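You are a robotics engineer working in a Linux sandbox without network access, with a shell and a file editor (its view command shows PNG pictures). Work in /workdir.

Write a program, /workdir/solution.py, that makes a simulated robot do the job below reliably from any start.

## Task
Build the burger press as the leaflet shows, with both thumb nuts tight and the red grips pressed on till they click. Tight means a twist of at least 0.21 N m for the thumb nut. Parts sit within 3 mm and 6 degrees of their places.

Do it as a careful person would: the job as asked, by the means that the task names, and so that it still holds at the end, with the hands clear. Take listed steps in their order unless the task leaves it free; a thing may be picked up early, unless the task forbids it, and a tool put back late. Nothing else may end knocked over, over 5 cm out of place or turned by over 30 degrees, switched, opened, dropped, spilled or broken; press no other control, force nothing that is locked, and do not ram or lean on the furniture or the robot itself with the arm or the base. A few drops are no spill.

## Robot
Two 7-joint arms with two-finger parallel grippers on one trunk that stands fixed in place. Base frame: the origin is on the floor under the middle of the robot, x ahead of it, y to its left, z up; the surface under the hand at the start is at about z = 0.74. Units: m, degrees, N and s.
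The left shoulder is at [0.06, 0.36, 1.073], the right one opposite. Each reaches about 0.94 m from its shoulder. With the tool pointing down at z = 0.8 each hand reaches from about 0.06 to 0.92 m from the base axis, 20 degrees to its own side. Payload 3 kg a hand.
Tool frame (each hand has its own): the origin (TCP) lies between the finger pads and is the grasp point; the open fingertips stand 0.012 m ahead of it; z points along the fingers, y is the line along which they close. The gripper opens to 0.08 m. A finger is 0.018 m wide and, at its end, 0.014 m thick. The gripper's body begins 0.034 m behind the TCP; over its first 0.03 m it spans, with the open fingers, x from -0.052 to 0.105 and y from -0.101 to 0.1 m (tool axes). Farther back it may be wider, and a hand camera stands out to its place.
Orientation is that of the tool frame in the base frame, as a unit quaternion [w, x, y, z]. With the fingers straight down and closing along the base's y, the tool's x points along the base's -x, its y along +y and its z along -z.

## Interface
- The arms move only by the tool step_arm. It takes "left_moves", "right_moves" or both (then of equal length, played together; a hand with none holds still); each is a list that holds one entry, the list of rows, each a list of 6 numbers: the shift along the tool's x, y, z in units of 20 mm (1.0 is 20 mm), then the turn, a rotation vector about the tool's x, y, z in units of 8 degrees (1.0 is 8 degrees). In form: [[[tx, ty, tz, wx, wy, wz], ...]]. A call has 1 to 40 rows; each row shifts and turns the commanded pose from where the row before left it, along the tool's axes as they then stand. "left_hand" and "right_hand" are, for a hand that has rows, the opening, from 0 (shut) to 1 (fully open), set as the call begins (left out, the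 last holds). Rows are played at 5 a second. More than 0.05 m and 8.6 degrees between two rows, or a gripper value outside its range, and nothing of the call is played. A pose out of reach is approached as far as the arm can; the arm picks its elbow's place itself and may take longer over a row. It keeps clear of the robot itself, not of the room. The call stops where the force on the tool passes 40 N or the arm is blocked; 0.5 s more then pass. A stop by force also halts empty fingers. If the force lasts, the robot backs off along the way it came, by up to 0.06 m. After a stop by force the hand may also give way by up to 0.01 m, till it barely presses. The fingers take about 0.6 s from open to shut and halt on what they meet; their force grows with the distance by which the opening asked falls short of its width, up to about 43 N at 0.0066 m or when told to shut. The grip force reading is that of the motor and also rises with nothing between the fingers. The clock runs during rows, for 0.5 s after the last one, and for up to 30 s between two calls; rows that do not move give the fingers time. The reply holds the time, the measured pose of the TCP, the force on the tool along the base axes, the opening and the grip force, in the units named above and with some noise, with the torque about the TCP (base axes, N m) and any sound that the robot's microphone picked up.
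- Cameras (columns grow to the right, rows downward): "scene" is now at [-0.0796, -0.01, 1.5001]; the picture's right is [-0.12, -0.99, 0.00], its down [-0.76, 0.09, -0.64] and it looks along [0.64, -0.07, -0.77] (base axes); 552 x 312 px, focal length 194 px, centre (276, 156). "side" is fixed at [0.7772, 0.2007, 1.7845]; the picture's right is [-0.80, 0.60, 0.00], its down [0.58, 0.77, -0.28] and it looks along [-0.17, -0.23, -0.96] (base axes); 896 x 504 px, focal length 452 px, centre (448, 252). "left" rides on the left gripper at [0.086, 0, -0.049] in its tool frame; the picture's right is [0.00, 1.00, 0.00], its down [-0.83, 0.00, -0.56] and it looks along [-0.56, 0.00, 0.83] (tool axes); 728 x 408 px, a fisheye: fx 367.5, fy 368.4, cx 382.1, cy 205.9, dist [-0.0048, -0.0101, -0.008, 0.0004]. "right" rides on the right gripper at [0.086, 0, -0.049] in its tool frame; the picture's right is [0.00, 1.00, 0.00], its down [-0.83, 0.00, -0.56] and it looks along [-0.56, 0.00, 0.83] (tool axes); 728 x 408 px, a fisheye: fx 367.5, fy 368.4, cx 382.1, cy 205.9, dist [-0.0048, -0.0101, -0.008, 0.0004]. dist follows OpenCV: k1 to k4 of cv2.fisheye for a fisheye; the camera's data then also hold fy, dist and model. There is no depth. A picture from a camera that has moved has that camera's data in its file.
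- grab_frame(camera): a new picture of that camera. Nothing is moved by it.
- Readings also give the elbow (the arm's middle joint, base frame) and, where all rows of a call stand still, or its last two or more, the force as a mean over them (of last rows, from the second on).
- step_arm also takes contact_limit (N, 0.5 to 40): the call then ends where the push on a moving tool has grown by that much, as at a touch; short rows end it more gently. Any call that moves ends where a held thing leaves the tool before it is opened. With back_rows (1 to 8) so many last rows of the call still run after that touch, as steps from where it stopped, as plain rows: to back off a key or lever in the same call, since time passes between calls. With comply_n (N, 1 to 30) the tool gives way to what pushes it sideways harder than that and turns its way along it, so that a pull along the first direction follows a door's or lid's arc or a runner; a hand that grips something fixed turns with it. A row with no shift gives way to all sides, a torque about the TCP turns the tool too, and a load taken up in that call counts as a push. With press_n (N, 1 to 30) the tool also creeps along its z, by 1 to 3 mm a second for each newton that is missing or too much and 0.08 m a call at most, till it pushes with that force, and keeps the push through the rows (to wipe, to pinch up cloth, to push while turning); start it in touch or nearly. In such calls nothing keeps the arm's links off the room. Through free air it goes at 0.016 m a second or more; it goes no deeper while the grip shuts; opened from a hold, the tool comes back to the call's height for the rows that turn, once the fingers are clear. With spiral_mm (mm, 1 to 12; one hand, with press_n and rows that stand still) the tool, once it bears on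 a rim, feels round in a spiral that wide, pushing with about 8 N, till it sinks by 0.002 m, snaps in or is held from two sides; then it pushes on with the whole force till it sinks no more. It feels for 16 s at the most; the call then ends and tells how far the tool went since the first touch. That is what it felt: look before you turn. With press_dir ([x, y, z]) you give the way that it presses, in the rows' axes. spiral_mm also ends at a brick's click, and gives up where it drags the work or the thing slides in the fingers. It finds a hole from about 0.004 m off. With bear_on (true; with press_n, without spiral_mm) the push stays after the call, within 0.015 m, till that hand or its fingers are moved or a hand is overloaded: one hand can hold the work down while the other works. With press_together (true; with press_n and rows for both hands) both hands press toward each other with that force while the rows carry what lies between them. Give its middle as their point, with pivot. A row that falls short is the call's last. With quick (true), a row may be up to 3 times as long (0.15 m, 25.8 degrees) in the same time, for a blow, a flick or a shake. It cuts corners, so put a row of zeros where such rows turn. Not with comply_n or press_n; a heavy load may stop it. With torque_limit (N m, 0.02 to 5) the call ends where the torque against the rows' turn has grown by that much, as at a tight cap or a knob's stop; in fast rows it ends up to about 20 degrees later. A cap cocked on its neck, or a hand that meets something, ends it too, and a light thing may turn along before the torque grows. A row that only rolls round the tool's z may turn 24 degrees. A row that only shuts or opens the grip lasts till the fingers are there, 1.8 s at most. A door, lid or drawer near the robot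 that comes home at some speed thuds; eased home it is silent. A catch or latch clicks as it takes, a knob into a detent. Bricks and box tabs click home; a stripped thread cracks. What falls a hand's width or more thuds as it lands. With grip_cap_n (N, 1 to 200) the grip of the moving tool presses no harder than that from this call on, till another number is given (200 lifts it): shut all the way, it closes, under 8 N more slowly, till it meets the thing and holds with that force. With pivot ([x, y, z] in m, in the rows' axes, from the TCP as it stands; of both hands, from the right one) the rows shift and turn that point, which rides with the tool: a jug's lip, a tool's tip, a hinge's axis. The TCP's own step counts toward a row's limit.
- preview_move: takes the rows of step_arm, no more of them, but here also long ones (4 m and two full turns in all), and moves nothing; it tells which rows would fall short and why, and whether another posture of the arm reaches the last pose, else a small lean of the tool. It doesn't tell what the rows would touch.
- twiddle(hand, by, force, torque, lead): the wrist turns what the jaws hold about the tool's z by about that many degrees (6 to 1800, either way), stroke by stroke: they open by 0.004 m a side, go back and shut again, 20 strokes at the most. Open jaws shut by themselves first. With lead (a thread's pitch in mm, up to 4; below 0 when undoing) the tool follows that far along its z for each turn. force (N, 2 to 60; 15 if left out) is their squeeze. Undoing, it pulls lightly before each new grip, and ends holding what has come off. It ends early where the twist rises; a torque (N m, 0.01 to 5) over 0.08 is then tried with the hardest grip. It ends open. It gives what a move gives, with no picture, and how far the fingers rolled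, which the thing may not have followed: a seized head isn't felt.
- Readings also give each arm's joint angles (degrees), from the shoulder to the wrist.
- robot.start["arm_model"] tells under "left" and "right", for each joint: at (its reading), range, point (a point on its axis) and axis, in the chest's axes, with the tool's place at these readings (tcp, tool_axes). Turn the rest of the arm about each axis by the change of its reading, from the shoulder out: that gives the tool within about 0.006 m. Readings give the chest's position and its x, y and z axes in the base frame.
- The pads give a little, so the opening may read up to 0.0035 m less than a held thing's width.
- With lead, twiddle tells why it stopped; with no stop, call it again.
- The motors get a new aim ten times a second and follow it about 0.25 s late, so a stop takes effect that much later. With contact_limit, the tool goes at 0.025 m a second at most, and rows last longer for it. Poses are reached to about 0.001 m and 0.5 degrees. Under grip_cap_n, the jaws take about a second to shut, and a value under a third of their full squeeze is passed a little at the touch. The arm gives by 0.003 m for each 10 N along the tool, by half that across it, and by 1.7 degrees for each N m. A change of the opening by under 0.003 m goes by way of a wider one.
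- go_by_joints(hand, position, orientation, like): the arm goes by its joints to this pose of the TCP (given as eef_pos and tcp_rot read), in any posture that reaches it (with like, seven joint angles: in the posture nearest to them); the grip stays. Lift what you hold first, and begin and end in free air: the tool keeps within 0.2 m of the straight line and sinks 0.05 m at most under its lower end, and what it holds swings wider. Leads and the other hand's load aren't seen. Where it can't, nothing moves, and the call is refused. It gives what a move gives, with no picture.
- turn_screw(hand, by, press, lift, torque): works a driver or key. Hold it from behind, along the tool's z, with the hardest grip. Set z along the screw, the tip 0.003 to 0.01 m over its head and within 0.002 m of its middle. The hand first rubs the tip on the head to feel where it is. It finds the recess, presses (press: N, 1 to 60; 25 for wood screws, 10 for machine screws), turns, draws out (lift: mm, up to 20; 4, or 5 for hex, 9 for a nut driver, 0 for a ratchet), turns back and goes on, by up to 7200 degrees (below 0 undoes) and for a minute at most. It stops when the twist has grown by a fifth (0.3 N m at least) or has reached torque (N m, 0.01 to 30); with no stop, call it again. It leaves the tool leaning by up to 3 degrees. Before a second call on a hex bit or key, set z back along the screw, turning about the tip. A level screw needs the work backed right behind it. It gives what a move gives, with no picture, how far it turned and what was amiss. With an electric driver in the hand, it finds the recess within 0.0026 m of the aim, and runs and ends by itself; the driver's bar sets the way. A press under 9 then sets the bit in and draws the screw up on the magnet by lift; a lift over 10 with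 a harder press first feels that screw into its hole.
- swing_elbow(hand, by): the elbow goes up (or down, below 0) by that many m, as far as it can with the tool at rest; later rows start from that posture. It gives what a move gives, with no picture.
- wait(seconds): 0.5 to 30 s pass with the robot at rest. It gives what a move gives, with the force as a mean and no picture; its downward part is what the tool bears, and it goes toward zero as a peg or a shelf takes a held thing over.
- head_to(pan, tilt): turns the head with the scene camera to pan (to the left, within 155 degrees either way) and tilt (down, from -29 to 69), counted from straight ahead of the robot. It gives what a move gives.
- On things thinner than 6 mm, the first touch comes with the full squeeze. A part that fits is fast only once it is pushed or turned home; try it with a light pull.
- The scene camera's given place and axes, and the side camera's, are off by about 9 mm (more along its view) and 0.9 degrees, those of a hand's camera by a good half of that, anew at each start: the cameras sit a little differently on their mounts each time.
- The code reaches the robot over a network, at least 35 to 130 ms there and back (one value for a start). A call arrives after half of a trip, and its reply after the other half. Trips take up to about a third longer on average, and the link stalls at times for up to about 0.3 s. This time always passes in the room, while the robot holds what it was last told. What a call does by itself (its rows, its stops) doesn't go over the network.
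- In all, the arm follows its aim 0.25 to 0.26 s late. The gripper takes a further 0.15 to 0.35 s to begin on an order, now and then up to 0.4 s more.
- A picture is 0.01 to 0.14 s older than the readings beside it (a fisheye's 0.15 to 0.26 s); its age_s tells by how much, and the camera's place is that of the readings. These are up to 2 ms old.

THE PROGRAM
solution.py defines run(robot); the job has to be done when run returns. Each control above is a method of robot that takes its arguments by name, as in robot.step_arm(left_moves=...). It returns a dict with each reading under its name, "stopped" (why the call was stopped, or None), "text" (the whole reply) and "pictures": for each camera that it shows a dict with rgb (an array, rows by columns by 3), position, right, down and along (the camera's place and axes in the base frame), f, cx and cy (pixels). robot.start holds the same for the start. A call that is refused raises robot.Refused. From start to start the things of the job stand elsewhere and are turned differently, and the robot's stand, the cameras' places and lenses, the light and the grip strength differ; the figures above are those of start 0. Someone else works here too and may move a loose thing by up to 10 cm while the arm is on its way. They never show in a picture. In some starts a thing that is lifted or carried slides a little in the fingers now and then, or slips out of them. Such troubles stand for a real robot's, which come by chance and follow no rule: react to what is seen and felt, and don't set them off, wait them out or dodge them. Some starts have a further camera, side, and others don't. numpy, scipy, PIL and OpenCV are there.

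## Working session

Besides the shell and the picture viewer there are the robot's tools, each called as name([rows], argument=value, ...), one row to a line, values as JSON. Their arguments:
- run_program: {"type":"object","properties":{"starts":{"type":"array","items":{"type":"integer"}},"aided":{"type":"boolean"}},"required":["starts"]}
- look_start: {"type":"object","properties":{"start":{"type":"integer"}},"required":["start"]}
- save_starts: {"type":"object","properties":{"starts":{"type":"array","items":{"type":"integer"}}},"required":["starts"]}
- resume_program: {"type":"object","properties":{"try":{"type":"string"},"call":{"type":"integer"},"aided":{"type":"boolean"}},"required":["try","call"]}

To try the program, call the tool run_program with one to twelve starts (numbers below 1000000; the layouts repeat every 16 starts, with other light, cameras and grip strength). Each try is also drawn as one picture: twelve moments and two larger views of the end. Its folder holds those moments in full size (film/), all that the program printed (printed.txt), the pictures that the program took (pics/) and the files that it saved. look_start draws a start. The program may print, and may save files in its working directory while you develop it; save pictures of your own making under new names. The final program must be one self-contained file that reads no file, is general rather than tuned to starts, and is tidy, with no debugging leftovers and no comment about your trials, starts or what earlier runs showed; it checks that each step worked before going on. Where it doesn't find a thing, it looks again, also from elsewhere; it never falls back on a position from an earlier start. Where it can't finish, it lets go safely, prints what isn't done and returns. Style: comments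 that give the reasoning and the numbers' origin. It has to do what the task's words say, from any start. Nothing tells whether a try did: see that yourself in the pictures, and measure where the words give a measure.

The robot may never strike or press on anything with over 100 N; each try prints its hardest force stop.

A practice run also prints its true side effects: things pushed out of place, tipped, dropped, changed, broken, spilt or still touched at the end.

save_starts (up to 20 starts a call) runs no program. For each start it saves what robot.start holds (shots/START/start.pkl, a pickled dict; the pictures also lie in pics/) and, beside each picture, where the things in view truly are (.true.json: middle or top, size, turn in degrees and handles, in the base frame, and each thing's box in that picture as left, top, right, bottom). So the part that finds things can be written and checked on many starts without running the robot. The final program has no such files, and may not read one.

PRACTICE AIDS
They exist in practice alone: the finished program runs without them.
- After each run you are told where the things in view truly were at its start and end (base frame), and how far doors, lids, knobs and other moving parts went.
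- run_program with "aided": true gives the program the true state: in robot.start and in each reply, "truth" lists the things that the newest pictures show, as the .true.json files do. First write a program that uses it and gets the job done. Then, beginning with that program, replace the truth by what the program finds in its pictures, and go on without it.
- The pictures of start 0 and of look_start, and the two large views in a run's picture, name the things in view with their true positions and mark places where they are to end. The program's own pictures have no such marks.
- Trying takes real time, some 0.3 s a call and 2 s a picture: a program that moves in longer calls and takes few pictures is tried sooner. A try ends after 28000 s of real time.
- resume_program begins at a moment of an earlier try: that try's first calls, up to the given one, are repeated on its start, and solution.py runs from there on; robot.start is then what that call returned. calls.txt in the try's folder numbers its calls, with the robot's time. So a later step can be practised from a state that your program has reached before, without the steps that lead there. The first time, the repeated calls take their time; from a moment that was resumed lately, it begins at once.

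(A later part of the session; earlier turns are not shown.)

run_program(starts=[0,1,2,3], aided=true)

```text
start 0: the program ran to its end; ended at 36 s after 40 calls; force stops 0; side effects: none; picture: runs/004_start0/film.png
truly, at the start (base frame, m): press base middle [0.506, -0.018, 0.813], turned -1.0 degrees; mould disc middle [0.426, 0.113, 0.746], turned -98.0 degrees; mould ring middle [0.532, 0.321, 0.77], turned 55.0 degrees; plunger middle [0.57, -0.239, 0.796], turned -115.0 degrees; mould disc middle [0.626, 0.132, 0.755], turned -7.0 degrees; mould ring middle [0.644, 0.26, 0.77], turned -77.0 degrees; plunger middle [0.502, -0.379, 0.796], turned -135.0 degrees; mould disc middle [0.726, 0.146, 0.755], turned 87.0 degrees; mould ring middle [0.756, 0.245, 0.77], turned -73.0 degrees; plunger middle [0.603, -0.133, 0.796], turned -149.0 degrees; bridge bar middle [0.763, -0.078, 0.756], turned -89.0 degrees; spacer tube middle [0.698, 0.003, 0.785], turned 8.0 degrees; spacer tube middle [0.505, -0.237, 0.785], turned 146.0 degrees; palm grip middle [0.673, -0.459, 0.766], turned 163.0 degrees; palm grip middle [0.748, -0.433, 0.766], turned -2.0 degrees; palm grip middle [0.69, -0.096, 0.766], turned 75.0 degrees
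truly, at the end (base frame, m): press base middle [0.506, -0.018, 0.813], turned -1.0 degrees; mould disc middle [0.426, 0.113, 0.746], turned -98.0 degrees; mould ring middle [0.532, 0.321, 0.77], turned 55.0 degrees; plunger middle [0.57, -0.239, 0.796], turned -115.0 degrees; mould disc middle [0.626, 0.132, 0.755], turned -7.0 degrees; mould ring middle [0.644, 0.26, 0.77], turned -77.0 degrees; plunger middle [0.502, -0.379, 0.796], turned -135.0 degrees; mould disc middle [0.726, 0.146, 0.755], turned 87.0 degrees; mould ring middle [0.756, 0.245, 0.77], turned -73.0 degrees; plunger middle [0.603, -0.133, 0.796], turned -149.0 degrees; bridge bar middle [0.763, -0.078, 0.756], turned -89.0 degrees; spacer tube middle [0.698, 0.003, 0.785], turned 8.0 degrees; spacer tube middle [0.505, -0.237, 0.785], turned 146.0 degrees; palm grip middle [0.673, -0.459, 0.766], turned 163.0 degrees; palm grip middle [0.748, -0.433, 0.766], turned -2.0 degrees; palm grip middle [0.69, -0.096, 0.766], turned 75.0 degrees
.02]
t=3.4 None  left [-0.1  0.8 -0.7] [ 0.25 -0.09  0.07] right [0.7 1.6 2.5] [-0.11  0.14  0.02]
t=4.5 None  left [-0.1  0.8 -0.7] [ 0.25 -0.09  0.07] right [0.7 1.6 2.5] [-0.11  0.14  0.02]
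pic 1.4237101078033447
t=6.6 None n=2 dt=1.5 left [ 1.1 -0.4  0.7] [ 0.25 -0.09  0.07] right [-0.8  0.6  2.5] [-0.11  0.14  0.02]
t=7.6 None  left [ 1.1 -0.5  0.8] [ 0.25 -0.09  0.07] right [-0.9  0.7  2.6] [-0.11  0.14  0.02]
t=8.7 None  left [ 1.1 -0.5  0.9] [ 0.25 -0.09  0.07] right [-0.9  0.7  2.7] [-0.11  0.14  0.02]
pic 1.5390334129333496
t=10.6 None n=6 dt=2.3 left [ 0.6 -0.6  1. ] [-0.21 -0.17 -0.17] right [-1.5  0.3  0.6] [ 0.08  0.02 -0.05]
t=11.7 None  left [ 0.2 -0.8  1.3] [-0.18 -0.2   0.08] right [-1.8  0.4  1. ] [ 0.08  0.02 -0.05]
t=12.8 None  left [ 0.2 -0.8  1.3] [-0.18 -0.2   0.08] right [-1.8  0.3  0.9] [ 0.08  0.02 -0.05]
pic 1.3600244522094727
t=16.4 None n=11 dt=2.6 left [ 0.6 -0.2 -1.5] [ 0.1   0.06 -0.06] right [-0.1 -0.4  0. ] [ 0.08 -0.12  0.02]
t=17.5 None  left [ 0.2 -0.3 -0.8] [ 0.1   0.06 -0.06] right [-0.1 -0.4  0.2] [-0.03 -0.08  0.04]
t=18.6 None  left [ 0.3 -0.3 -0.8] [ 0.1   0.06 -0.06] right [-0.1 -0.4  0.1] [-0.03 -0.08  0.04]
pic 1.4091804027557373
t=20.5 None n=6 dt=1.4 left [ 0.4 -0.2 -1. ] [ 0.13 -0.27 -0.22] right [-0.4  0.8 -0.9] [-0.01 -0.27  0.23]
t=21.6 None  left [ 0.3 -0.2 -0.6] [ 0.11 -0.16  0.01] right [-0.4  0.9 -1.1] [ 0.11 -0.16  0.01]
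t=22.7 None  left [ 0.3 -0.2 -0.7] [ 0.11 -0.16  0.01] right [-0.4  0.9 -1.1] [ 0.11 -0.16  0.01]
pic 1.3754808902740479
t=25.2 None n=5 dt=1.8 left [1.1 1.8 1. ] [-0.03 -0.23 -0.11] right [-1.3  0.3  0.1] [-0.03 -0.12 -0.11]
t=26.3 None  left [1.1 1.8 1. ] [-0.03 -0.23 -0.11] right [-1.1  0.2  0.3] [-0.03 -0.12 -0.11]
t=27.3 None  left [1.1 1.8 1. ] [-0.03 -0.23 -0.11] right [-1.1  0.2  0.3] [-0.03 -0.12 -0.11]
pic 1.5252604484558105
t=29.3 None n=6 dt=1.5 left [ 1.3 -0.2 -0.1] [0.11 0.12 0.27] right [-1.1 -1.4  0.5] [ 0.08 -0.05 -0.13]
t=30.3 None  left [ 1.2 -0.3  0.3] [-0.03  0.2   0.02] right [-1.6 -1.3  0.4] [0.25 0.14 0.09]
t=31.4 None  left [ 1.2 -0.3  0.3] [-0.03  0.2   0.02] right [-1.6 -1.3  0.4] [0.25 0.14 0.09]
pic 1.4169447422027588
t=33.9 None n=9 dt=2.1 left [ 1.1  0.2 -0. ] [-0.26  0.16 -0.13] right [-0.8 -0.5  0.7] [0.04 0.08 0.13]
t=35.0 None  left [ 1.1  0.4 -0.2] [-0.22  0.27  0.23] right [-0.8 -0.2  0.7] [-0.02 -0.06 -0.12]
t=36.1 None  left [ 1.1  0.4 -0.2] [-0.22  0.27  0.23] right [-0.8 -0.2  0.7] [-0.02 -0.06 -0.12]
pic 1.1435546875
wall 56.103214740753174

start 1: the program ran to its end; ended at 34 s after 40 calls; force stops 0; side effects: none; picture: runs/004_start1/film.png
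truly, at the start (base frame, m): press base middle [0.588, -0.17, 0.815], turned -90.0 degrees; mould disc middle [0.563, 0.03, 0.755], turned -90.0 degrees; mould ring middle [0.467, 0.063, 0.76], turned 32.0 degrees; plunger middle [0.471, -0.341, 0.787], turned -154.0 degrees; mould disc middle [0.653, 0.033, 0.755], turned -90.0 degrees; mould ring middle [0.625, 0.201, 0.77], turned 118.0 degrees; plunger middle [0.479, -0.483, 0.791], turned -78.0 degrees; mould disc middle [0.515, 0.186, 0.755], turned -162.0 degrees; mould ring middle [0.752, 0.134, 0.77], turned -90.0 degrees; plunger middle [0.644, -0.406, 0.796], turned 159.0 degrees; bridge bar middle [0.768, -0.17, 0.756], turned -89.0 degrees; spacer tube middle [0.78, 0.21, 0.785], turned -162.0 degrees; spacer tube middle [0.725, 0.062, 0.785], turned -170.0 degrees; palm grip middle [0.403, -0.543, 0.757], turned 29.0 degrees; palm grip middle [0.66, -0.563, 0.766], turned 4.0 degrees; palm grip middle [0.768, -0.451, 0.766], turned -173.0 degrees
truly, at the end (base frame, m): press base middle [0.588, -0.17, 0.815], turned -90.0 degrees; mould disc middle [0.563, 0.03, 0.755], turned -90.0 degrees; mould ring middle [0.467, 0.063, 0.76], turned 32.0 degrees; plunger middle [0.471, -0.341, 0.787], turned -154.0 degrees; mould disc middle [0.653, 0.033, 0.755], turned -90.0 degrees; mould ring middle [0.625, 0.201, 0.77], turned 118.0 degrees; plunger middle [0.479, -0.483, 0.791], turned -78.0 degrees; mould disc middle [0.515, 0.186, 0.755], turned -162.0 degrees; mould ring middle [0.752, 0.134, 0.77], turned -90.0 degrees; plunger middle [0.644, -0.406, 0.796], turned 159.0 degrees; bridge bar middle [0.768, -0.17, 0.756], turned -89.0 degrees; spacer tube middle [0.78, 0.21, 0.785], turned -162.0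 degrees; spacer tube middle [0.725, 0.062, 0.785], turned -170.0 degrees; palm grip middle [0.403, -0.543, 0.757], turned 29.0 degrees; palm grip middle [0.66, -0.563, 0.766], turned 4.0 degrees; palm grip middle [0.768, -0.451, 0.766], turned -173.0 degrees
0.03 0.09]
t=3.2 None  left [-0.2 -0.1 -0.7] [-0.13  0.14 -0.09] right [-0.5  1.1  1. ] [0.13 0.03 0.09]
t=4.2 None  left [-0.2 -0.1 -0.7] [-0.13  0.14 -0.09] right [-0.5  1.1  1. ] [0.13 0.03 0.09]
pic 1.4438202381134033
t=6.0 None n=2 dt=1.5 left [0.3 0.1 0.2] [-0.13  0.14 -0.09] right [-1.8  0.2  0.5] [0.13 0.03 0.09]
t=7.1 None  left [0.3 0.1 0.1] [-0.13  0.14 -0.09] right [-1.8  0.3  0.5] [0.13 0.03 0.09]
t=8.1 None  left [0.3 0.1 0.2] [-0.13  0.14 -0.09] right [-1.8  0.3  0.5] [0.13 0.03 0.09]
pic 1.5697152614593506
t=10.8 None n=6 dt=2.6 left [-0.3 -0.   0.2] [-0.07  0.02  0.15] right [ 0.4 -1.   0.3] [-0.05  0.11  0.11]
t=11.9 None  left [-0.2 -0.   0.2] [-0.07  0.02  0.15] right [ 0.4 -1.   0.3] [-0.05  0.11  0.11]
t=12.9 None  left [-0.2 -0.   0.2] [-0.07  0.02  0.15] right [ 0.4 -1.   0.3] [-0.05  0.11  0.11]
pic 1.4339241981506348
t=15.8 None n=11 dt=2.2 left [-0.1 -0.3  0.2] [0.25 0.16 0.31] right [ 1.2 -0.   0.9] [-0.2  -0.12 -0.2 ]
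t=16.8 None  left [-0.3 -0.2  0.1] [ 0.16  0.22 -0.05] right [ 0.9 -0.1  0.4] [-0.28 -0.11  0.07]
t=17.9 None  left [-0.3 -0.2  0.2] [ 0.16  0.22 -0.05] right [ 0.9 -0.1  0.4] [-0.28 -0.11  0.07]
pic 1.4900500774383545
t=19.7 None n=6 dt=1.4 left [-0.8 -0.2 -0.5] [-0.22 -0.16 -0.13] right [ 0.8 -0.2 -0.3] [-0.12  0.07  0.11]
t=20.8 None  left [-0.5 -0.1 -0. ] [-0.35 -0.16  0.1 ] right [ 0.6 -0.2 -0. ] [-0.11 -0.04 -0.12]
t=21.8 None  left [-0.5 -0.2 -0. ] [-0.35 -0.16  0.1 ] right [ 0.6 -0.2  0.1] [-0.11 -0.04 -0.12]
pic 1.3949790000915527
t=23.7 None n=5 dt=1.5 left [ 0.2  0.4 -0.6] [ 0.03 -0.12  0.11] right [ 0.9 -0.2 -0.5] [ 0.11 -0.12 -0.03]
t=24.8 None  left [-0.1  0.2 -0.2] [ 0.03 -0.23  0.11] right [-0.1  0.   0.7] [ 0.08 -0.23 -0.14]
t=25.8 None  left [-0.1  0.2 -0.2] [ 0.03 -0.23  0.11] right [-0.1  0.   0.7] [ 0.08 -0.23 -0.14]
pic 1.6297755241394043
t=27.7 None n=6 dt=1.4 left [0.4 0.8 0.3] [ 0.03 -0.02  0.38] right [1.1 0.  0.5] [-0.06 -0.13 -0.27]
t=28.7 None  left [-0.1  0.4  0.9] [ 0.03 -0.02  0.16] right [ 0.7 -0.1  0.6] [-0.06 -0.13 -0.13]
t=29.8 None  left [-0.2  0.4  0.8] [ 0.03 -0.02  0.16] right [ 0.7 -0.1  0.6] [-0.06 -0.13 -0.13]
pic 1.4126789569854736
t=32.2 None n=9 dt=2.1 left [-0.1 -0.3  0.1] [ 0.03 -0.06 -0.24] right [-0.4 -0.2  0.2] [-0.17  0.    0.35]
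t=33.3 None  left [-0.2 -0.3  0.2] [0.06 0.05 0.01] right [-0.4  0.1  0.2] [-0.21  0.11  0.13]
t=34.3 None  left [-0.2 -0.3  0.2] [0.06 0.05 0.01] right [-0.4  0.1  0.2] [-0.21  0.11  0.13]
pic 1.3783695697784424
wall 55.413702726364136

start 2: the program ran to its end; ended at 38 s after 40 calls; force stops 0; side effects: none; picture: runs/004_start2/film.png
truly, at the start (base frame, m): press base middle [0.638, -0.27, 0.815], turned -90.0 degrees; mould disc middle [0.742, -0.148, 0.755], turned 36.0 degrees; mould ring middle [0.679, -0.048, 0.77], turned -140.0 degrees; plunger middle [0.516, -0.576, 0.787], turned -22.0 degrees; mould disc middle [0.54, 0.008, 0.752], turned 170.0 degrees; mould ring middle [0.701, 0.093, 0.77], turned 71.0 degrees; plunger middle [0.758, -0.586, 0.796], turned -132.0 degrees; mould disc middle [0.805, -0.004, 0.755], turned 93.0 degrees; mould ring middle [0.799, 0.095, 0.77], turned 141.0 degrees; plunger middle [0.675, -0.562, 0.796], turned 160.0 degrees; bridge bar middle [0.818, -0.27, 0.756], turned -89.0 degrees; spacer tube middle [0.729, -0.32, 0.785], turned -131.0 degrees; spacer tube middle [0.512, -0.166, 0.749], turned -91.0 degrees; palm grip middle [0.771, -0.667, 0.766], turned -136.0 degrees; palm grip middle [0.846, -0.568, 0.766], turned -138.0 degrees; palm grip middle [0.517, -0.44, 0.756], turned 74.0 degrees
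truly, at the end (base frame, m): press base middle [0.638, -0.27, 0.815], turned -90.0 degrees; mould disc middle [0.742, -0.148, 0.755], turned 36.0 degrees; mould ring middle [0.679, -0.048, 0.77], turned -140.0 degrees; plunger middle [0.516, -0.576, 0.787], turned -22.0 degrees; mould disc middle [0.54, 0.008, 0.752], turned 170.0 degrees; mould ring middle [0.701, 0.093, 0.77], turned 71.0 degrees; plunger middle [0.758, -0.586, 0.796], turned -132.0 degrees; mould disc middle [0.805, -0.004, 0.755], turned 93.0 degrees; mould ring middle [0.799, 0.095, 0.77], turned 141.0 degrees; plunger middle [0.675, -0.562, 0.796], turned 160.0 degrees; bridge bar middle [0.818, -0.27, 0.756], turned -89.0 degrees; spacer tube middle [0.729, -0.32, 0.785], turned -131.0 degrees; spacer tube middle [0.512, -0.166, 0.749], turned -91.0 degrees; palm grip middle [0.771, -0.667, 0.766], turned -136.0 degrees; palm grip middle [0.846, -0.568, 0.766], turned -138.0 degrees; palm grip middle [0.517, -0.44, 0.756], turned 74.0 degrees
 0.15 -0.09  0.21]
t=3.1 None  left [-0.1  0.3  0.5] [ 0.09 -0.31 -0.13] right [-0.8 -0.6  1.3] [ 0.15 -0.09  0.21]
t=4.2 None  left [-0.1  0.3  0.5] [ 0.09 -0.31 -0.13] right [-0.8 -0.6  1.3] [ 0.15 -0.09  0.21]
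pic 1.5193116664886475
t=6.3 None n=2 dt=1.7 left [-1.1  0.2  0.6] [ 0.09 -0.31 -0.13] right [-0.4 -2.6  0.6] [ 0.15 -0.09  0.21]
t=7.5 None  left [-1.1  0.2  0.7] [ 0.09 -0.31 -0.13] right [-0.5 -2.7  0.9] [ 0.15 -0.09  0.21]
t=8.6 None  left [-1.1  0.2  0.7] [ 0.09 -0.31 -0.13] right [-0.5 -2.7  0.9] [ 0.15 -0.09  0.21]
pic 1.5142145156860352
t=11.5 None n=6 dt=2.6 left [-0.2 -0.4  0. ] [0.06 0.09 0.04] right [-0.2 -0.4 -0.2] [0.1  0.03 0.05]
t=12.7 None  left [-0.2 -0.3  0. ] [0.21 0.15 0.03] right [-0.2 -0.5  0. ] [ 0.04 -0.12  0.08]
t=13.8 None  left [-0.2 -0.3  0. ] [0.21 0.15 0.03] right [-0.2 -0.5 -0.1] [0.1  0.03 0.05]
pic 1.552797794342041
t=16.9 None n=11 dt=2.1 left [0.1 0.2 0.1] [0.13 0.09 0.19] right [ 0.2 -0.  -0.4] [-0.18 -0.01 -0.3 ]
t=18.1 None  left [0.  0.  0.2] [ 0.2   0.1  -0.08] right [ 0.2 -0.5 -0.2] [-0.15 -0.02 -0.09]
t=19.2 None  left [0.  0.  0.2] [ 0.2   0.1  -0.08] right [ 0.2 -0.5 -0.2] [-0.15 -0.02 -0.09]
pic 1.3657557964324951
t=21.4 None n=6 dt=1.6 left [-0.2 -0.5  0.6] [ 0.01 -0.27 -0.11] right [-0.6  0.2 -0.6] [0.33 0.07 0.25]
t=22.5 None  left [ 0.1 -0.4  0.9] [-0.01 -0.16  0.11] right [-0.4  0.2 -0.2] [0.34 0.18 0.02]
t=23.7 None  left [ 0.1 -0.4  1. ] [-0.01 -0.16  0.11] right [-0.4  0.2 -0.1] [0.34 0.18 0.02]
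pic 1.3517253398895264
t=25.8 None n=5 dt=1.4 left [-0.2  0.2 -0.2] [-0.19 -0.01  0.18] right [ 0.3 -0.7  0.5] [ 0.26 -0.01 -0.32]
t=26.9 None  left [-0.4  0.2 -0.2] [-0.11 -0.12  0.03] right [ 0.1 -0.5  0.9] [ 0.26 -0.12 -0.32]
t=28.1 None  left [-0.4  0.2 -0.1] [-0.11 -0.12  0.03] right [ 0.1 -0.5  0.8] [ 0.26 -0.12 -0.32]
pic 1.4033231735229492
t=30.3 None n=6 dt=1.7 left [0.3 0.8 0.9] [-0.14  0.17  0.13] right [-0.5 -0.4  1. ] [-0.03 -0.02 -0.13]
t=31.5 None  left [0.5 0.8 0.7] [-0.03  0.2   0.02] right [-0.2 -0.6  0.9] [ 0.    0.09 -0.02]
t=32.6 None  left [0.5 0.8 0.8] [-0.03  0.2   0.02] right [-0.2 -0.6  0.9] [ 0.    0.09 -0.02]
pic 1.3798913955688477
t=35.4 None n=9 dt=2.4 left [-0.2 -0.1  0.3] [-0.19  0.01 -0.24] right [ 0.2 -1.4  0.8] [ 0.34 -0.05  0.35]
t=36.5 None  left [-0.2 -0.2  0.5] [ 0.02 -0.06  0.01] right [ 0.2 -1.2  0.9] [ 0.34 -0.05 -0.01]
t=37.6 None  left [-0.2 -0.2  0.5] [ 0.02 -0.06  0.01] right [ 0.2 -1.2  0.8] [ 0.34 -0.05 -0.01]
pic 1.3210160732269287
wall 58.48772311210632

start 3: the program ran to its end; ended at 34 s after 40 calls; force stops 0; side effects: none; picture: runs/004_start3/film.png
truly, at the start (base frame, m): press base middle [0.528, -0.213, 0.812], turned 113.0 degrees; mould disc middle [0.594, 0.036, 0.755], turned 25.0 degrees; mould ring middle [0.539, 0.148, 0.767], turned -116.0 degrees; plunger middle [0.562, -0.553, 0.796], turned -21.0 degrees; mould disc middle [0.71, 0.008, 0.755], turned 11.0 degrees; mould ring middle [0.67, 0.163, 0.77], turned 47.0 degrees; plunger middle [0.652, -0.543, 0.796], turned -76.0 degrees; mould disc middle [0.795, 0.038, 0.755], turned -90.0 degrees; mould ring middle [0.794, 0.174, 0.77], turned -85.0 degrees; plunger middle [0.737, -0.069, 0.796], turned -3.0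 degrees; bridge bar middle [0.758, -0.292, 0.756], turned -104.0 degrees; spacer tube middle [0.723, -0.122, 0.785], turned 81.0 degrees; spacer tube middle [0.887, -0.237, 0.775], turned -160.0 degrees; palm grip middle [0.452, -0.42, 0.757], turned 76.0 degrees; palm grip middle [0.726, -0.554, 0.766], turned -115.0 degrees; palm grip middle [0.632, -0.41, 0.766], turned 135.0 degrees
truly, at the end (base frame, m): press base middle [0.528, -0.213, 0.812], turned 113.0 degrees; mould disc middle [0.594, 0.036, 0.755], turned 25.0 degrees; mould ring middle [0.539, 0.148, 0.767], turned -116.0 degrees; plunger middle [0.562, -0.553, 0.796], turned -21.0 degrees; mould disc middle [0.71, 0.008, 0.755], turned 11.0 degrees; mould ring middle [0.67, 0.163, 0.77], turned 47.0 degrees; plunger middle [0.652, -0.543, 0.796], turned -76.0 degrees; mould disc middle [0.795, 0.038, 0.755], turned -90.0 degrees; mould ring middle [0.794, 0.174, 0.77], turned -85.0 degrees; plunger middle [0.737, -0.069, 0.796], turned -3.0 degrees; bridge bar middle [0.758, -0.292, 0.756], turned -104.0 degrees; spacer tube middle [0.723, -0.122, 0.785], turned 81.0 degrees; spacer tube middle [0.887, -0.237, 0.775], turned -160.0 degrees; palm grip middle [0.452, -0.42, 0.757], turned 76.0 degrees; palm grip middle [0.726, -0.554, 0.766], turned -115.0 degrees; palm grip middle [0.632, -0.41, 0.766], turned 135.0 degrees
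 -0.21]
t=2.4 None  left [-0.  -0.6  1.4] [-0.02  0.03 -0.11] right [-3.  -3.   0.2] [-0.25 -0.09 -0.07]
t=3.4 None  left [-0.  -0.6  1.4] [-0.02  0.03 -0.11] right [-3.  -3.   0.1] [-0.25 -0.09 -0.07]
pic 1.3990731239318848
t=5.3 None n=2 dt=1.6 left [-1.7 -1.1  1.3] [-0.13  0.03 -0.09] right [-1.3 -2.7  2.5] [-0.25 -0.09 -0.07]
t=6.3 None  left [-1.7 -1.1  1.1] [-0.02  0.03 -0.11] right [-1.3 -2.6  2.3] [-0.25 -0.09 -0.07]
t=7.4 None  left [-1.7 -1.1  1.1] [-0.02  0.03 -0.11] right [-1.3 -2.6  2.3] [-0.25 -0.09 -0.07]
pic 1.447432279586792
t=10.0 None n=6 dt=2.3 left [1.  0.1 1.2] [ 0.02 -0.02  0.03] right [-1.2 -2.   0.7] [ 0.04 -0.12  0.08]
t=11.1 None  left [1.1 0.1 1.2] [ 0.02 -0.02  0.03] right [-1.2 -2.   0.8] [ 0.04 -0.12  0.08]
t=12.2 None  left [ 1.1 -0.   1.2] [ 0.02 -0.02  0.03] right [-1.1 -2.   0.7] [ 0.04 -0.12  0.08]
pic 1.669365406036377
t=15.0 None n=11 dt=2.6 left [ 0.6 -0.5  1.2] [0.29 0.03 0.28] right [-0.1 -0.2  1. ] [-0.17 -0.01 -0.19]
t=16.1 None  left [ 0.6 -0.2  1.1] [0.25 0.02 0.07] right [-0.3 -0.3  0.8] [-0.25  0.02 -0.07]
t=17.1 None  left [ 0.6 -0.2  1.1] [0.25 0.02 0.07] right [-0.3 -0.2  0.8] [-0.25  0.02 -0.07]
pic 1.6564056873321533
t=19.1 None n=6 dt=1.6 left [-0.7 -1.2 -0.7] [-0.1  -0.04 -0.23] right [-1.9  0.7 -0.3] [ 0.01 -0.04 -0.11]
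t=20.2 None  left [-0.7 -1.  -0.8] [-0.11 -0.04 -0.01] right [-1.2  0.6 -0.5] [ 0.13 -0.04 -0.22]
t=21.2 None  left [-0.8 -1.  -0.8] [-0.11 -0.04 -0.01] right [-1.2  0.6 -0.5] [ 0.13 -0.04 -0.22]
pic 1.4055743217468262
t=23.2 None n=5 dt=1.4 left [-0.7  0.3  1.5] [ 0.   -0.12  0.  ] right [-1.8 -2.   0.3] [-0.29 -0.01 -0.15]
t=24.2 None  left [-0.1  0.1  1.8] [ 0.   -0.12  0.  ] right [-1.7 -2.1  0.1] [-0.29 -0.12 -0.15]
t=25.3 None  left [-0.1  0.1  1.8] [ 0.   -0.12  0.  ] right [-1.7 -2.1  0.1] [-0.29 -0.12 -0.15]
pic 1.545856237411499
t=27.2 None n=6 dt=1.4 left [-1.6  1.9 -1.5] [0.25 0.04 0.27] right [-0.3  0.   0.5] [ 0.36  0.11 -0.13]
t=28.2 None  left [-1.1  1.8 -1.4] [0.22 0.15 0.13] right [-0.2  0.   1. ] [0.36 0.11 0.09]
t=29.3 None  left [-1.2  1.8 -1.4] [0.22 0.15 0.13] right [-0.2  0.   1. ] [0.36 0.11 0.09]
pic 1.4601845741271973
t=31.8 None n=9 dt=2.0 left [-0.3  0.5  2.6] [-0.34 -0.05 -0.24] right [-1.   1.   0.4] [0.26 0.16 0.13]
t=32.8 None  left [-0.3  0.4  2.4] [-0.19  0.02  0.01] right [-1.   1.1  0.2] [ 0.26  0.16 -0.23]
t=33.9 None  left [-0.3  0.4  2.4] [-0.19  0.02  0.01] right [-1.   1.1  0.2] [ 0.26  0.16 -0.23]
pic 1.5425286293029785
wall 53.840686559677124
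```

```bash
cd /workdir; grep wall runs/00[4-7]*/printed.txt; cat runs/004*/printed.txt
```

```text
runs/004_start0/printed.txt:wall 1797918135.6717985
runs/004_start0/printed.txt:wall 56.103214740753174
runs/004_start1/printed.txt:wall 1797918135.6541085
runs/004_start1/printed.txt:wall 55.413702726364136
runs/004_start2/printed.txt:wall 1797918135.8829734
runs/004_start2/printed.txt:wall 58.48772311210632
runs/004_start3/printed.txt:wall 1797918135.740292
runs/004_start3/printed.txt:wall 53.840686559677124
wall 1797918135.6717985
t=2.4 None n=5 dt=2.4 left [-0.   0.7 -0.9] [ 0.25 -0.09  0.07] right [0.7 1.6 2.6] [-0.11  0.03  0.02]
t=3.4 None  left [-0.1  0.8 -0.7] [ 0.25 -0.09  0.07] right [0.7 1.6 2.5] [-0.11  0.14  0.02]
t=4.5 None  left [-0.1  0.8 -0.7] [ 0.25 -0.09  0.07] right [0.7 1.6 2.5] [-0.11  0.14  0.02]
pic 1.4237101078033447
t=6.6 None n=2 dt=1.5 left [ 1.1 -0.4  0.7] [ 0.25 -0.09  0.07] right [-0.8  0.6  2.5] [-0.11  0.14  0.02]
t=7.6 None  left [ 1.1 -0.5  0.8] [ 0.25 -0.09  0.07] right [-0.9  0.7  2.6] [-0.11  0.14  0.02]
t=8.7 None  left [ 1.1 -0.5  0.9] [ 0.25 -0.09  0.07] right [-0.9  0.7  2.7] [-0.11  0.14  0.02]
pic 1.5390334129333496
t=10.6 None n=6 dt=2.3 left [ 0.6 -0.6  1. ] [-0.21 -0.17 -0.17] right [-1.5  0.3  0.6] [ 0.08  0.02 -0.05]
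t=11.7 None  left [ 0.2 -0.8  1.3] [-0.18 -0.2   0.08] right [-1.8  0.4  1. ] [ 0.08  0.02 -0.05]
t=12.8 None  left [ 0.2 -0.8  1.3] [-0.18 -0.2   0.08] right [-1.8  0.3  0.9] [ 0.08  0.02 -0.05]
pic 1.3600244522094727
t=16.4 None n=11 dt=2.6 left [ 0.6 -0.2 -1.5] [ 0.1   0.06 -0.06] right [-0.1 -0.4  0. ] [ 0.08 -0.12  0.02]
t=17.5 None  left [ 0.2 -0.3 -0.8] [ 0.1   0.06 -0.06] right [-0.1 -0.4  0.2] [-0.03 -0.08  0.04]
t=18.6 None  left [ 0.3 -0.3 -0.8] [ 0.1   0.06 -0.06] right [-0.1 -0.4  0.1] [-0.03 -0.08  0.04]
pic 1.4091804027557373
t=20.5 None n=6 dt=1.4 left [ 0.4 -0.2 -1. ] [ 0.13 -0.27 -0.22] right [-0.4  0.8 -0.9] [-0.01 -0.27  0.23]
t=21.6 None  left [ 0.3 -0.2 -0.6] [ 0.11 -0.16  0.01] right [-0.4  0.9 -1.1] [ 0.11 -0.16  0.01]
t=22.7 None  left [ 0.3 -0.2 -0.7] [ 0.11 -0.16  0.01] right [-0.4  0.9 -1.1] [ 0.11 -0.16  0.01]
pic 1.3754808902740479
t=25.2 None n=5 dt=1.8 left [1.1 1.8 1. ] [-0.03 -0.23 -0.11] right [-1.3  0.3  0.1] [-0.03 -0.12 -0.11]
t=26.3 None  left [1.1 1.8 1. ] [-0.03 -0.23 -0.11] right [-1.1  0.2  0.3] [-0.03 -0.12 -0.11]
t=27.3 None  left [1.1 1.8 1. ] [-0.03 -0.23 -0.11] right [-1.1  0.2  0.3] [-0.03 -0.12 -0.11]
pic 1.5252604484558105
t=29.3 None n=6 dt=1.5 left [ 1.3 -0.2 -0.1] [0.11 0.12 0.27] right [-1.1 -1.4  0.5] [ 0.08 -0.05 -0.13]
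t=30.3 None  left [ 1.2 -0.3  0.3] [-0.03  0.2   0.02] right [-1.6 -1.3  0.4] [0.25 0.14 0.09]
t=31.4 None  left [ 1.2 -0.3  0.3] [-0.03  0.2   0.02] right [-1.6 -1.3  0.4] [0.25 0.14 0.09]
pic 1.4169447422027588
t=33.9 None n=9 dt=2.1 left [ 1.1  0.2 -0. ] [-0.26  0.16 -0.13] right [-0.8 -0.5  0.7] [0.04 0.08 0.13]
t=35.0 None  left [ 1.1  0.4 -0.2] [-0.22  0.27  0.23] right [-0.8 -0.2  0.7] [-0.02 -0.06 -0.12]
t=36.1 None  left [ 1.1  0.4 -0.2] [-0.22  0.27  0.23] right [-0.8 -0.2  0.7] [-0.02 -0.06 -0.12]
pic 1.1435546875
wall 56.103214740753174
wall 1797918135.6541085
t=2.1 None n=4 dt=1.9 left [-0.1 -0.1 -0.7] [-0.13  0.14 -0.09] right [-0.5  1.1  1. ] [0.13 0.03 0.09]
t=3.2 None  left [-0.2 -0.1 -0.7] [-0.13  0.14 -0.09] right [-0.5  1.1  1. ] [0.13 0.03 0.09]
t=4.2 None  left [-0.2 -0.1 -0.7] [-0.13  0.14 -0.09] right [-0.5  1.1  1. ] [0.13 0.03 0.09]
pic 1.4438202381134033
t=6.0 None n=2 dt=1.5 left [0.3 0.1 0.2] [-0.13  0.14 -0.09] right [-1.8  0.2  0.5] [0.13 0.03 0.09]
t=7.1 None  left [0.3 0.1 0.1] [-0.13  0.14 -0.09] right [-1.8  0.3  0.5] [0.13 0.03 0.09]
t=8.1 None  left [0.3 0.1 0.2] [-0.13  0.14 -0.09] right [-1.8  0.3  0.5] [0.13 0.03 0.09]
pic 1.5697152614593506
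t=10.8 None n=6 dt=2.6 left [-0.3 -0.   0.2] [-0.07  0.02  0.15] right [ 0.4 -1.   0.3] [-0.05  0.11  0.11]
t=11.9 None  left [-0.2 -0.   0.2] [-0.07  0.02  0.15] right [ 0.4 -1.   0.3] [-0.05  0.11  0.11]
t=12.9 None  left [-0.2 -0.   0.2] [-0.07  0.02  0.15] right [ 0.4 -1.   0.3] [-0.05  0.11  0.11]
pic 1.4339241981506348
t=15.8 None n=11 dt=2.2 left [-0.1 -0.3  0.2] [0.25 0.16 0.31] right [ 1.2 -0.   0.9] [-0.2  -0.12 -0.2 ]
t=16.8 None  left [-0.3 -0.2  0.1] [ 0.16  0.22 -0.05] right [ 0.9 -0.1  0.4] [-0.28 -0.11  0.07]
t=17.9 None  left [-0.3 -0.2  0.2] [ 0.16  0.22 -0.05] right [ 0.9 -0.1  0.4] [-0.28 -0.11  0.07]
pic 1.4900500774383545
t=19.7 None n=6 dt=1.4 left [-0.8 -0.2 -0.5] [-0.22 -0.16 -0.13] right [ 0.8 -0.2 -0.3] [-0.12  0.07  0.11]
t=20.8 None  left [-0.5 -0.1 -0. ] [-0.35 -0.16  0.1 ] right [ 0.6 -0.2 -0. ] [-0.11 -0.04 -0.12]
t=21.8 None  left [-0.5 -0.2 -0. ] [-0.35 -0.16  0.1 ] right [ 0.6 -0.2  0.1] [-0.11 -0.04 -0.12]
pic 1.3949790000915527
t=23.7 None n=5 dt=1.5 left [ 0.2  0.4 -0.6] [ 0.03 -0.12  0.11] right [ 0.9 -0.2 -0.5] [ 0.11 -0.12 -0.03]
t=24.8 None  left [-0.1  0.2 -0.2] [ 0.03 -0.23  0.11] right [-0.1  0.   0.7] [ 0.08 -0.23 -0.14]
t=25.8 None  left [-0.1  0.2 -0.2] [ 0.03 -0.23  0.11] right [-0.1  0.   0.7] [ 0.08 -0.23 -0.14]
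pic 1.6297755241394043
t=27.7 None n=6 dt=1.4 left [0.4 0.8 0.3] [ 0.03 -0.02  0.38] right [1.1 0.  0.5] [-0.06 -0.13 -0.27]
t=28.7 None  left [-0.1  0.4  0.9] [ 0.03 -0.02  0.16] right [ 0.7 -0.1  0.6] [-0.06 -0.13 -0.13]
t=29.8 None  left [-0.2  0.4  0.8] [ 0.03 -0.02  0.16] right [ 0.7 -0.1  0.6] [-0.06 -0.13 -0.13]
pic 1.4126789569854736
t=32.2 None n=9 dt=2.1 left [-0.1 -0.3  0.1] [ 0.03 -0.06 -0.24] right [-0.4 -0.2  0.2] [-0.17  0.    0.35]
t=33.3 None  left [-0.2 -0.3  0.2] [0.06 0.05 0.01] right [-0.4  0.1  0.2] [-0.21  0.11  0.13]
t=34.3 None  left [-0.2 -0.3  0.2] [0.06 0.05 0.01] right [-0.4  0.1  0.2] [-0.21  0.11  0.13]
pic 1.3783695697784424
wall 55.413702726364136
wall 1797918135.8829734
t=2.0 None n=3 dt=1.8 left [-0.1  0.3  0.5] [ 0.09 -0.31 -0.13] right [-0.8 -0.6  1.4] [ 0.15 -0.09  0.21]
t=3.1 None  left [-0.1  0.3  0.5] [ 0.09 -0.31 -0.13] right [-0.8 -0.6  1.3] [ 0.15 -0.09  0.21]
t=4.2 None  left [-0.1  0.3  0.5] [ 0.09 -0.31 -0.13] right [-0.8 -0.6  1.3] [ 0.15 -0.09  0.21]
pic 1.5193116664886475
t=6.3 None n=2 dt=1.7 left [-1.1  0.2  0.6] [ 0.09 -0.31 -0.13] right [-0.4 -2.6  0.6] [ 0.15 -0.09  0.21]
t=7.5 None  left [-1.1  0.2  0.7] [ 0.09 -0.31 -0.13] right [-0.5 -2.7  0.9] [ 0.15 -0.09  0.21]
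t=8.6 None  left [-1.1  0.2  0.7] [ 0.09 -0.31 -0.13] right [-0.5 -2.7  0.9] [ 0.15 -0.09  0.21]
pic 1.5142145156860352
t=11.5 None n=6 dt=2.6 left [-0.2 -0.4  0. ] [0.06 0.09 0.04] right [-0.2 -0.4 -0.2] [0.1  0.03 0.05]
t=12.7 None  left [-0.2 -0.3  0. ] [0.21 0.15 0.03] right [-0.2 -0.5  0. ] [ 0.04 -0.12  0.08]
t=13.8 None  left [-0.2 -0.3  0. ] [0.21 0.15 0.03] right [-0.2 -0.5 -0.1] [0.1  0.03 0.05]
pic 1.552797794342041
t=16.9 None n=11 dt=2.1 left [0.1 0.2 0.1] [0.13 0.09 0.19] right [ 0.2 -0.  -0.4] [-0.18 -0.01 -0.3 ]
t=18.1 None  left [0.  0.  0.2] [ 0.2   0.1  -0.08] right [ 0.2 -0.5 -0.2] [-0.15 -0.02 -0.09]
t=19.2 None  left [0.  0.  0.2] [ 0.2   0.1  -0.08] right [ 0.2 -0.5 -0.2] [-0.15 -0.02 -0.09]
pic 1.3657557964324951
t=21.4 None n=6 dt=1.6 left [-0.2 -0.5  0.6] [ 0.01 -0.27 -0.11] right [-0.6  0.2 -0.6] [0.33 0.07 0.25]
t=22.5 None  left [ 0.1 -0.4  0.9] [-0.01 -0.16  0.11] right [-0.4  0.2 -0.2] [0.34 0.18 0.02]
t=23.7 None  left [ 0.1 -0.4  1. ] [-0.01 -0.16  0.11] right [-0.4  0.2 -0.1] [0.34 0.18 0.02]
pic 1.3517253398895264
t=25.8 None n=5 dt=1.4 left [-0.2  0.2 -0.2] [-0.19 -0.01  0.18] right [ 0.3 -0.7  0.5] [ 0.26 -0.01 -0.32]
t=26.9 None  left [-0.4  0.2 -0.2] [-0.11 -0.12  0.03] right [ 0.1 -0.5  0.9] [ 0.26 -0.12 -0.32]
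t=28.1 None  left [-0.4  0.2 -0.1] [-0.11 -0.12  0.03] right [ 0.1 -0.5  0.8] [ 0.26 -0.12 -0.32]
pic 1.4033231735229492
t=30.3 None n=6 dt=1.7 left [0.3 0.8 0.9] [-0.14  0.17  0.13] right [-0.5 -0.4  1. ] [-0.03 -0.02 -0.13]
t=31.5 None  left [0.5 0.8 0.7] [-0.03  0.2   0.02] right [-0.2 -0.6  0.9] [ 0.    0.09 -0.02]
t=32.6 None  left [0.5 0.8 0.8] [-0.03  0.2   0.02] right [-0.2 -0.6  0.9] [ 0.    0.09 -0.02]
pic 1.3798913955688477
t=35.4 None n=9 dt=2.4 left [-0.2 -0.1  0.3] [-0.19  0.01 -0.24] right [ 0.2 -1.4  0.8] [ 0.34 -0.05  0.35]
t=36.5 None  left [-0.2 -0.2  0.5] [ 0.02 -0.06  0.01] right [ 0.2 -1.2  0.9] [ 0.34 -0.05 -0.01]
t=37.6 None  left [-0.2 -0.2  0.5] [ 0.02 -0.06  0.01] right [ 0.2 -1.2  0.8] [ 0.34 -0.05 -0.01]
pic 1.3210160732269287
wall 58.48772311210632
wall 1797918135.740292
t=1.3 None n=3 dt=1.3 left [ 0.5 -0.2  0.7] [-0.13  0.03 -0.09] right [-2.9 -2.5 -0.9] [-0.15  0.14 -0.21]
t=2.4 None  left [-0.  -0.6  1.4] [-0.02  0.03 -0.11] right [-3.  -3.   0.2] [-0.25 -0.09 -0.07]
t=3.4 None  left [-0.  -0.6  1.4] [-0.02  0.03 -0.11] right [-3.  -3.   0.1] [-0.25 -0.09 -0.07]
pic 1.3990731239318848
t=5.3 None n=2 dt=1.6 left [-1.7 -1.1  1.3] [-0.13  0.03 -0.09] right [-1.3 -2.7  2.5] [-0.25 -0.09 -0.07]
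t=6.3 None  left [-1.7 -1.1  1.1] [-0.02  0.03 -0.11] right [-1.3 -2.6  2.3] [-0.25 -0.09 -0.07]
t=7.4 None  left [-1.7 -1.1  1.1] [-0.02  0.03 -0.11] right [-1.3 -2.6  2.3] [-0.25 -0.09 -0.07]
pic 1.447432279586792
t=10.0 None n=6 dt=2.3 left [1.  0.1 1.2] [ 0.02 -0.02  0.03] right [-1.2 -2.   0.7] [ 0.04 -0.12  0.08]
t=11.1 None  left [1.1 0.1 1.2] [ 0.02 -0.02  0.03] right [-1.2 -2.   0.8] [ 0.04 -0.12  0.08]
t=12.2 None  left [ 1.1 -0.   1.2] [ 0.02 -0.02  0.03] right [-1.1 -2.   0.7] [ 0.04 -0.12  0.08]
pic 1.669365406036377
t=15.0 None n=11 dt=2.6 left [ 0.6 -0.5  1.2] [0.29 0.03 0.28] right [-0.1 -0.2  1. ] [-0.17 -0.01 -0.19]
t=16.1 None  left [ 0.6 -0.2  1.1] [0.25 0.02 0.07] right [-0.3 -0.3  0.8] [-0.25  0.02 -0.07]
t=17.1 None  left [ 0.6 -0.2  1.1] [0.25 0.02 0.07] right [-0.3 -0.2  0.8] [-0.25  0.02 -0.07]
pic 1.6564056873321533
t=19.1 None n=6 dt=1.6 left [-0.7 -1.2 -0.7] [-0.1  -0.04 -0.23] right [-1.9  0.7 -0.3] [ 0.01 -0.04 -0.11]
t=20.2 None  left [-0.7 -1.  -0.8] [-0.11 -0.04 -0.01] right [-1.2  0.6 -0.5] [ 0.13 -0.04 -0.22]
t=21.2 None  left [-0.8 -1.  -0.8] [-0.11 -0.04 -0.01] right [-1.2  0.6 -0.5] [ 0.13 -0.04 -0.22]
pic 1.4055743217468262
t=23.2 None n=5 dt=1.4 left [-0.7  0.3  1.5] [ 0.   -0.12  0.  ] right [-1.8 -2.   0.3] [-0.29 -0.01 -0.15]
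t=24.2 None  left [-0.1  0.1  1.8] [ 0.   -0.12  0.  ] right [-1.7 -2.1  0.1] [-0.29 -0.12 -0.15]
t=25.3 None  left [-0.1  0.1  1.8] [ 0.   -0.12  0.  ] right [-1.7 -2.1  0.1] [-0.29 -0.12 -0.15]
pic 1.545856237411499
t=27.2 None n=6 dt=1.4 left [-1.6  1.9 -1.5] [0.25 0.04 0.27] right [-0.3  0.   0.5] [ 0.36  0.11 -0.13]
t=28.2 None  left [-1.1  1.8 -1.4] [0.22 0.15 0.13] right [-0.2  0.   1. ] [0.36 0.11 0.09]
t=29.3 None  left [-1.2  1.8 -1.4] [0.22 0.15 0.13] right [-0.2  0.   1. ] [0.36 0.11 0.09]
pic 1.4601845741271973
t=31.8 None n=9 dt=2.0 left [-0.3  0.5  2.6] [-0.34 -0.05 -0.24] right [-1.   1.   0.4] [0.26 0.16 0.13]
t=32.8 None  left [-0.3  0.4  2.4] [-0.19  0.02  0.01] right [-1.   1.1  0.2] [ 0.26  0.16 -0.23]
t=33.9 None  left [-0.3  0.4  2.4] [-0.19  0.02  0.01] right [-1.   1.1  0.2] [ 0.26  0.16 -0.23]
pic 1.5425286293029785
wall 53.840686559677124
```

```bash
cd /workdir
cat > dev/ba.py <<'E'
import numpy as np, cv2, pickle, sys, itertools
from scipy.spatial.transform import Rotation as Rot
from scipy.optimize import least_squares
def q2R(q): return Rot.from_quat([q[1],q[2],q[3],q[0]]).as_matrix()
def ortho(M):
    u,_,v=np.linalg.svd(M); return u@v
def rays(uv,pic,k):
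    x=(uv[:,0]-pic['cx']-k[0])/(pic['f']*(1+k[2])); y=(uv[:,1]-pic['cy']-k[1])/(pic['fy']*(1+k[2]+k[3]))
    td=np.hypot(x,y); th=td.copy(); d=pic['dist'].copy(); d[0]+=k[4]
    for _ in range(6): t2=th*th; th=td/(1+t2*(d[0]+t2*(d[1]+t2*(d[2]+t2*d[3]))))
    s=np.sin(th)/td
    return np.c_[x*s,y*s,np.cos(th)]
sift=cv2.SIFT_create(contrastThreshold=0.01,enable_precise_upscale=True)
for s in range(4):
  for h in('left','right'):
    P=[pickle.load(open(f'runs/004_start{s}/v{i}_{h}.pkl','rb')) for i in range(8)]
    RC=[ortho(np.c_[p['right'],p['down'],p['along']]) for p in P]; C=[p['position'] for p in P]
    if s==0 and h=='left':
        for p,rc in zip(P,RC):
            R=q2R(p['reading'][h+'_tcp_rot']); print(np.round(R.T@(p['position']-p['reading'][h+'_eef_pos'])*1000,2),np.round(Rot.from_matrix(R.T@rc).as_euler('ZYX',degrees=True),2))
    F=[]
    for p in P:
        m=np.full((408,728),255,np.uint8); m[280:]=0; m[280:,300:490]=255
        kp,de=sift.detectAndCompute(cv2.cvtColor(p['rgb'],cv2.COLOR_RGB2GRAY),m); F.append((np.array([k.pt for k in kp]),de))
    M=[]
    for i,j in itertools.combinations(range(8),2):
        mm=[a for a,b in cv2.BFMatcher().knnMatch(F[i][1],F[j][1],k=2) if a.distance<0.7*b.distance]
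        M.append((i,j,F[i][0][[a.queryIdx for a in mm]],F[j][0][[a.trainIdx for a in mm]]))
    def res(x,mode):
        k=x[6:11] if mode>=1 else np.zeros(5); dR=Rot.from_rotvec(x[3:6]).as_matrix(); o=[]
        for i,j,a,b in M:
            if len(a)==0: continue
            ci=C[i]+RC[i]@x[:3]; cj=C[j]+RC[j]@x[:3]
            ra=rays(a,P[i],k)@(RC[i]@dR).T; rb=rays(b,P[j],k)@(RC[j]@dR).T
            t=cj-ci; t/=np.linalg.norm(t); na=np.cross(t,ra); nb=np.cross(t,rb)
            o.append((na*rb).sum(1)/np.sqrt((na**2).sum(1)+(nb**2).sum(1))*367)
        return np.concatenate(o)
    for mode in(0,1):
        x=np.zeros(11)
        for sc in(3,1,0.4): 
            r=least_squares(res,x,args=(mode,),loss='cauchy',f_scale=sc,x_scale=[.001]*6+[1,1,.001,.001,.001]); x=r.x
        print(s,h,mode,len(r.fun),'med',np.round(np.median(abs(r.fun)),3),'t',np.round(x[:3]*1000,2),'r',np.round(np.degrees(x[3:6]),2),np.round(x[6:],4) if mode else '')
E
python3 dev/ba.py
```

```text
[ 85.84   0.3  -49.2 ] [ 9.003e+01 -8.000e-02 -3.420e+01]
[ 85.94   0.3  -49.17] [ 9.004e+01 -9.000e-02 -3.420e+01]
[ 86.31   0.25 -48.95] [ 89.98  -0.1  -34.28]
[ 85.83   0.16 -49.44] [ 89.98  -0.13 -34.2 ]
[ 8.596e+01 -1.000e-02 -4.919e+01] [ 90.    -0.11 -34.21]
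[ 85.89   0.26 -49.09] [ 8.999e+01  1.000e-02 -3.418e+01]
[ 85.67   0.2  -49.22] [ 8.995e+01  4.000e-02 -3.419e+01]
[ 86.09   0.4  -49.01] [ 9.005e+01  2.000e-02 -3.422e+01]
0 left 0 1556 med 1.082 t [ 3.03  0.85 -5.75] r [ 0.49  0.05 -0.42] 
0 left 1 1556 med 1.076 t [ 3.    0.93 -6.95] r [ 0.58 -0.12 -0.43] [-1.1007e+00 -4.5340e-01  4.0000e-03  1.0000e-04 -1.4000e-03]
0 right 0 1147 med 3.105 t [-7.58  4.63 -6.52] r [-0.2  -0.43 -0.33] 
0 right 1 1147 med 0.003 t [-1047352.43   -53837.97 -1510485.25] r [-15.47  27.75 -42.73] [-1.85491570e+05 -7.86065265e+04  4.91593680e+03  1.69217590e+03
  7.34622000e+01]
1 left 0 1601 med 1.214 t [ 0.92  1.91 -1.3 ] r [-0.37  0.12 -0.29] 
1 left 1 1601 med 1.132 t [ 0.87  1.26 -1.63] r [ 0.41 -0.03 -0.3 ] [-1.0484e+00 -5.3431e+00 -1.4000e-03 -2.0000e-04  3.2000e-03]
1 right 0 1123 med 3.168 t [ 2.8  -3.09  1.99] r [ 0.33 -0.11  0.56] 
1 right 1 1123 med 3.196 t [ 2.54 -3.16  2.46] r [ 0.01 -0.26  0.55] [-1.1922e+00  1.7971e+00 -5.0000e-04 -1.0000e-03 -9.0000e-04]
2 left 0 1820 med 0.704 t [-1.11 -5.02 12.43] r [-0.33 -0.02 -0.64] 
2 left 1 1820 med 0.72 t [-0.46 -4.64  8.25] r [ 0.   -0.34 -0.65] [-1.2616e+00 -1.5985e+00  1.4600e-02 -3.0000e-04 -2.8000e-03]
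2 right 0 1036 med 1.618 t [-2.95 -1.85 -5.21] r [ 0.14 -0.21  0.07] 
2 right 1 1036 med 1.629 t [-0.59 -2.79 -5.66] r [ 1.09 -0.01  0.1 ] [ 3.4331e+00 -6.7218e+00  7.0000e-04 -8.0000e-04 -9.0000e-04]
3 left 0 1428 med 1.556 t [-3.8  -4.13  9.22] r [-0.14  0.5  -0.05] 
3 left 1 1428 med 1.636 t [-3.86 -3.9   5.53] r [ 0.17  0.33 -0.05] [-1.1121e+00 -1.6129e+00  1.1100e-02  1.1000e-03 -3.4000e-03]
3 right 0 998 med 2.971 t [ 8.9  -2.18 -9.89] r [ 0.24 -0.03  0.17] 
3 right 1 998 med 3.047 t [ 5.13 -2.7  -9.45] r [-0.43  0.65  0.15] [ 9.0500e-01  3.5069e+00  1.5000e-03  2.0000e-03 -4.3000e-03]
```

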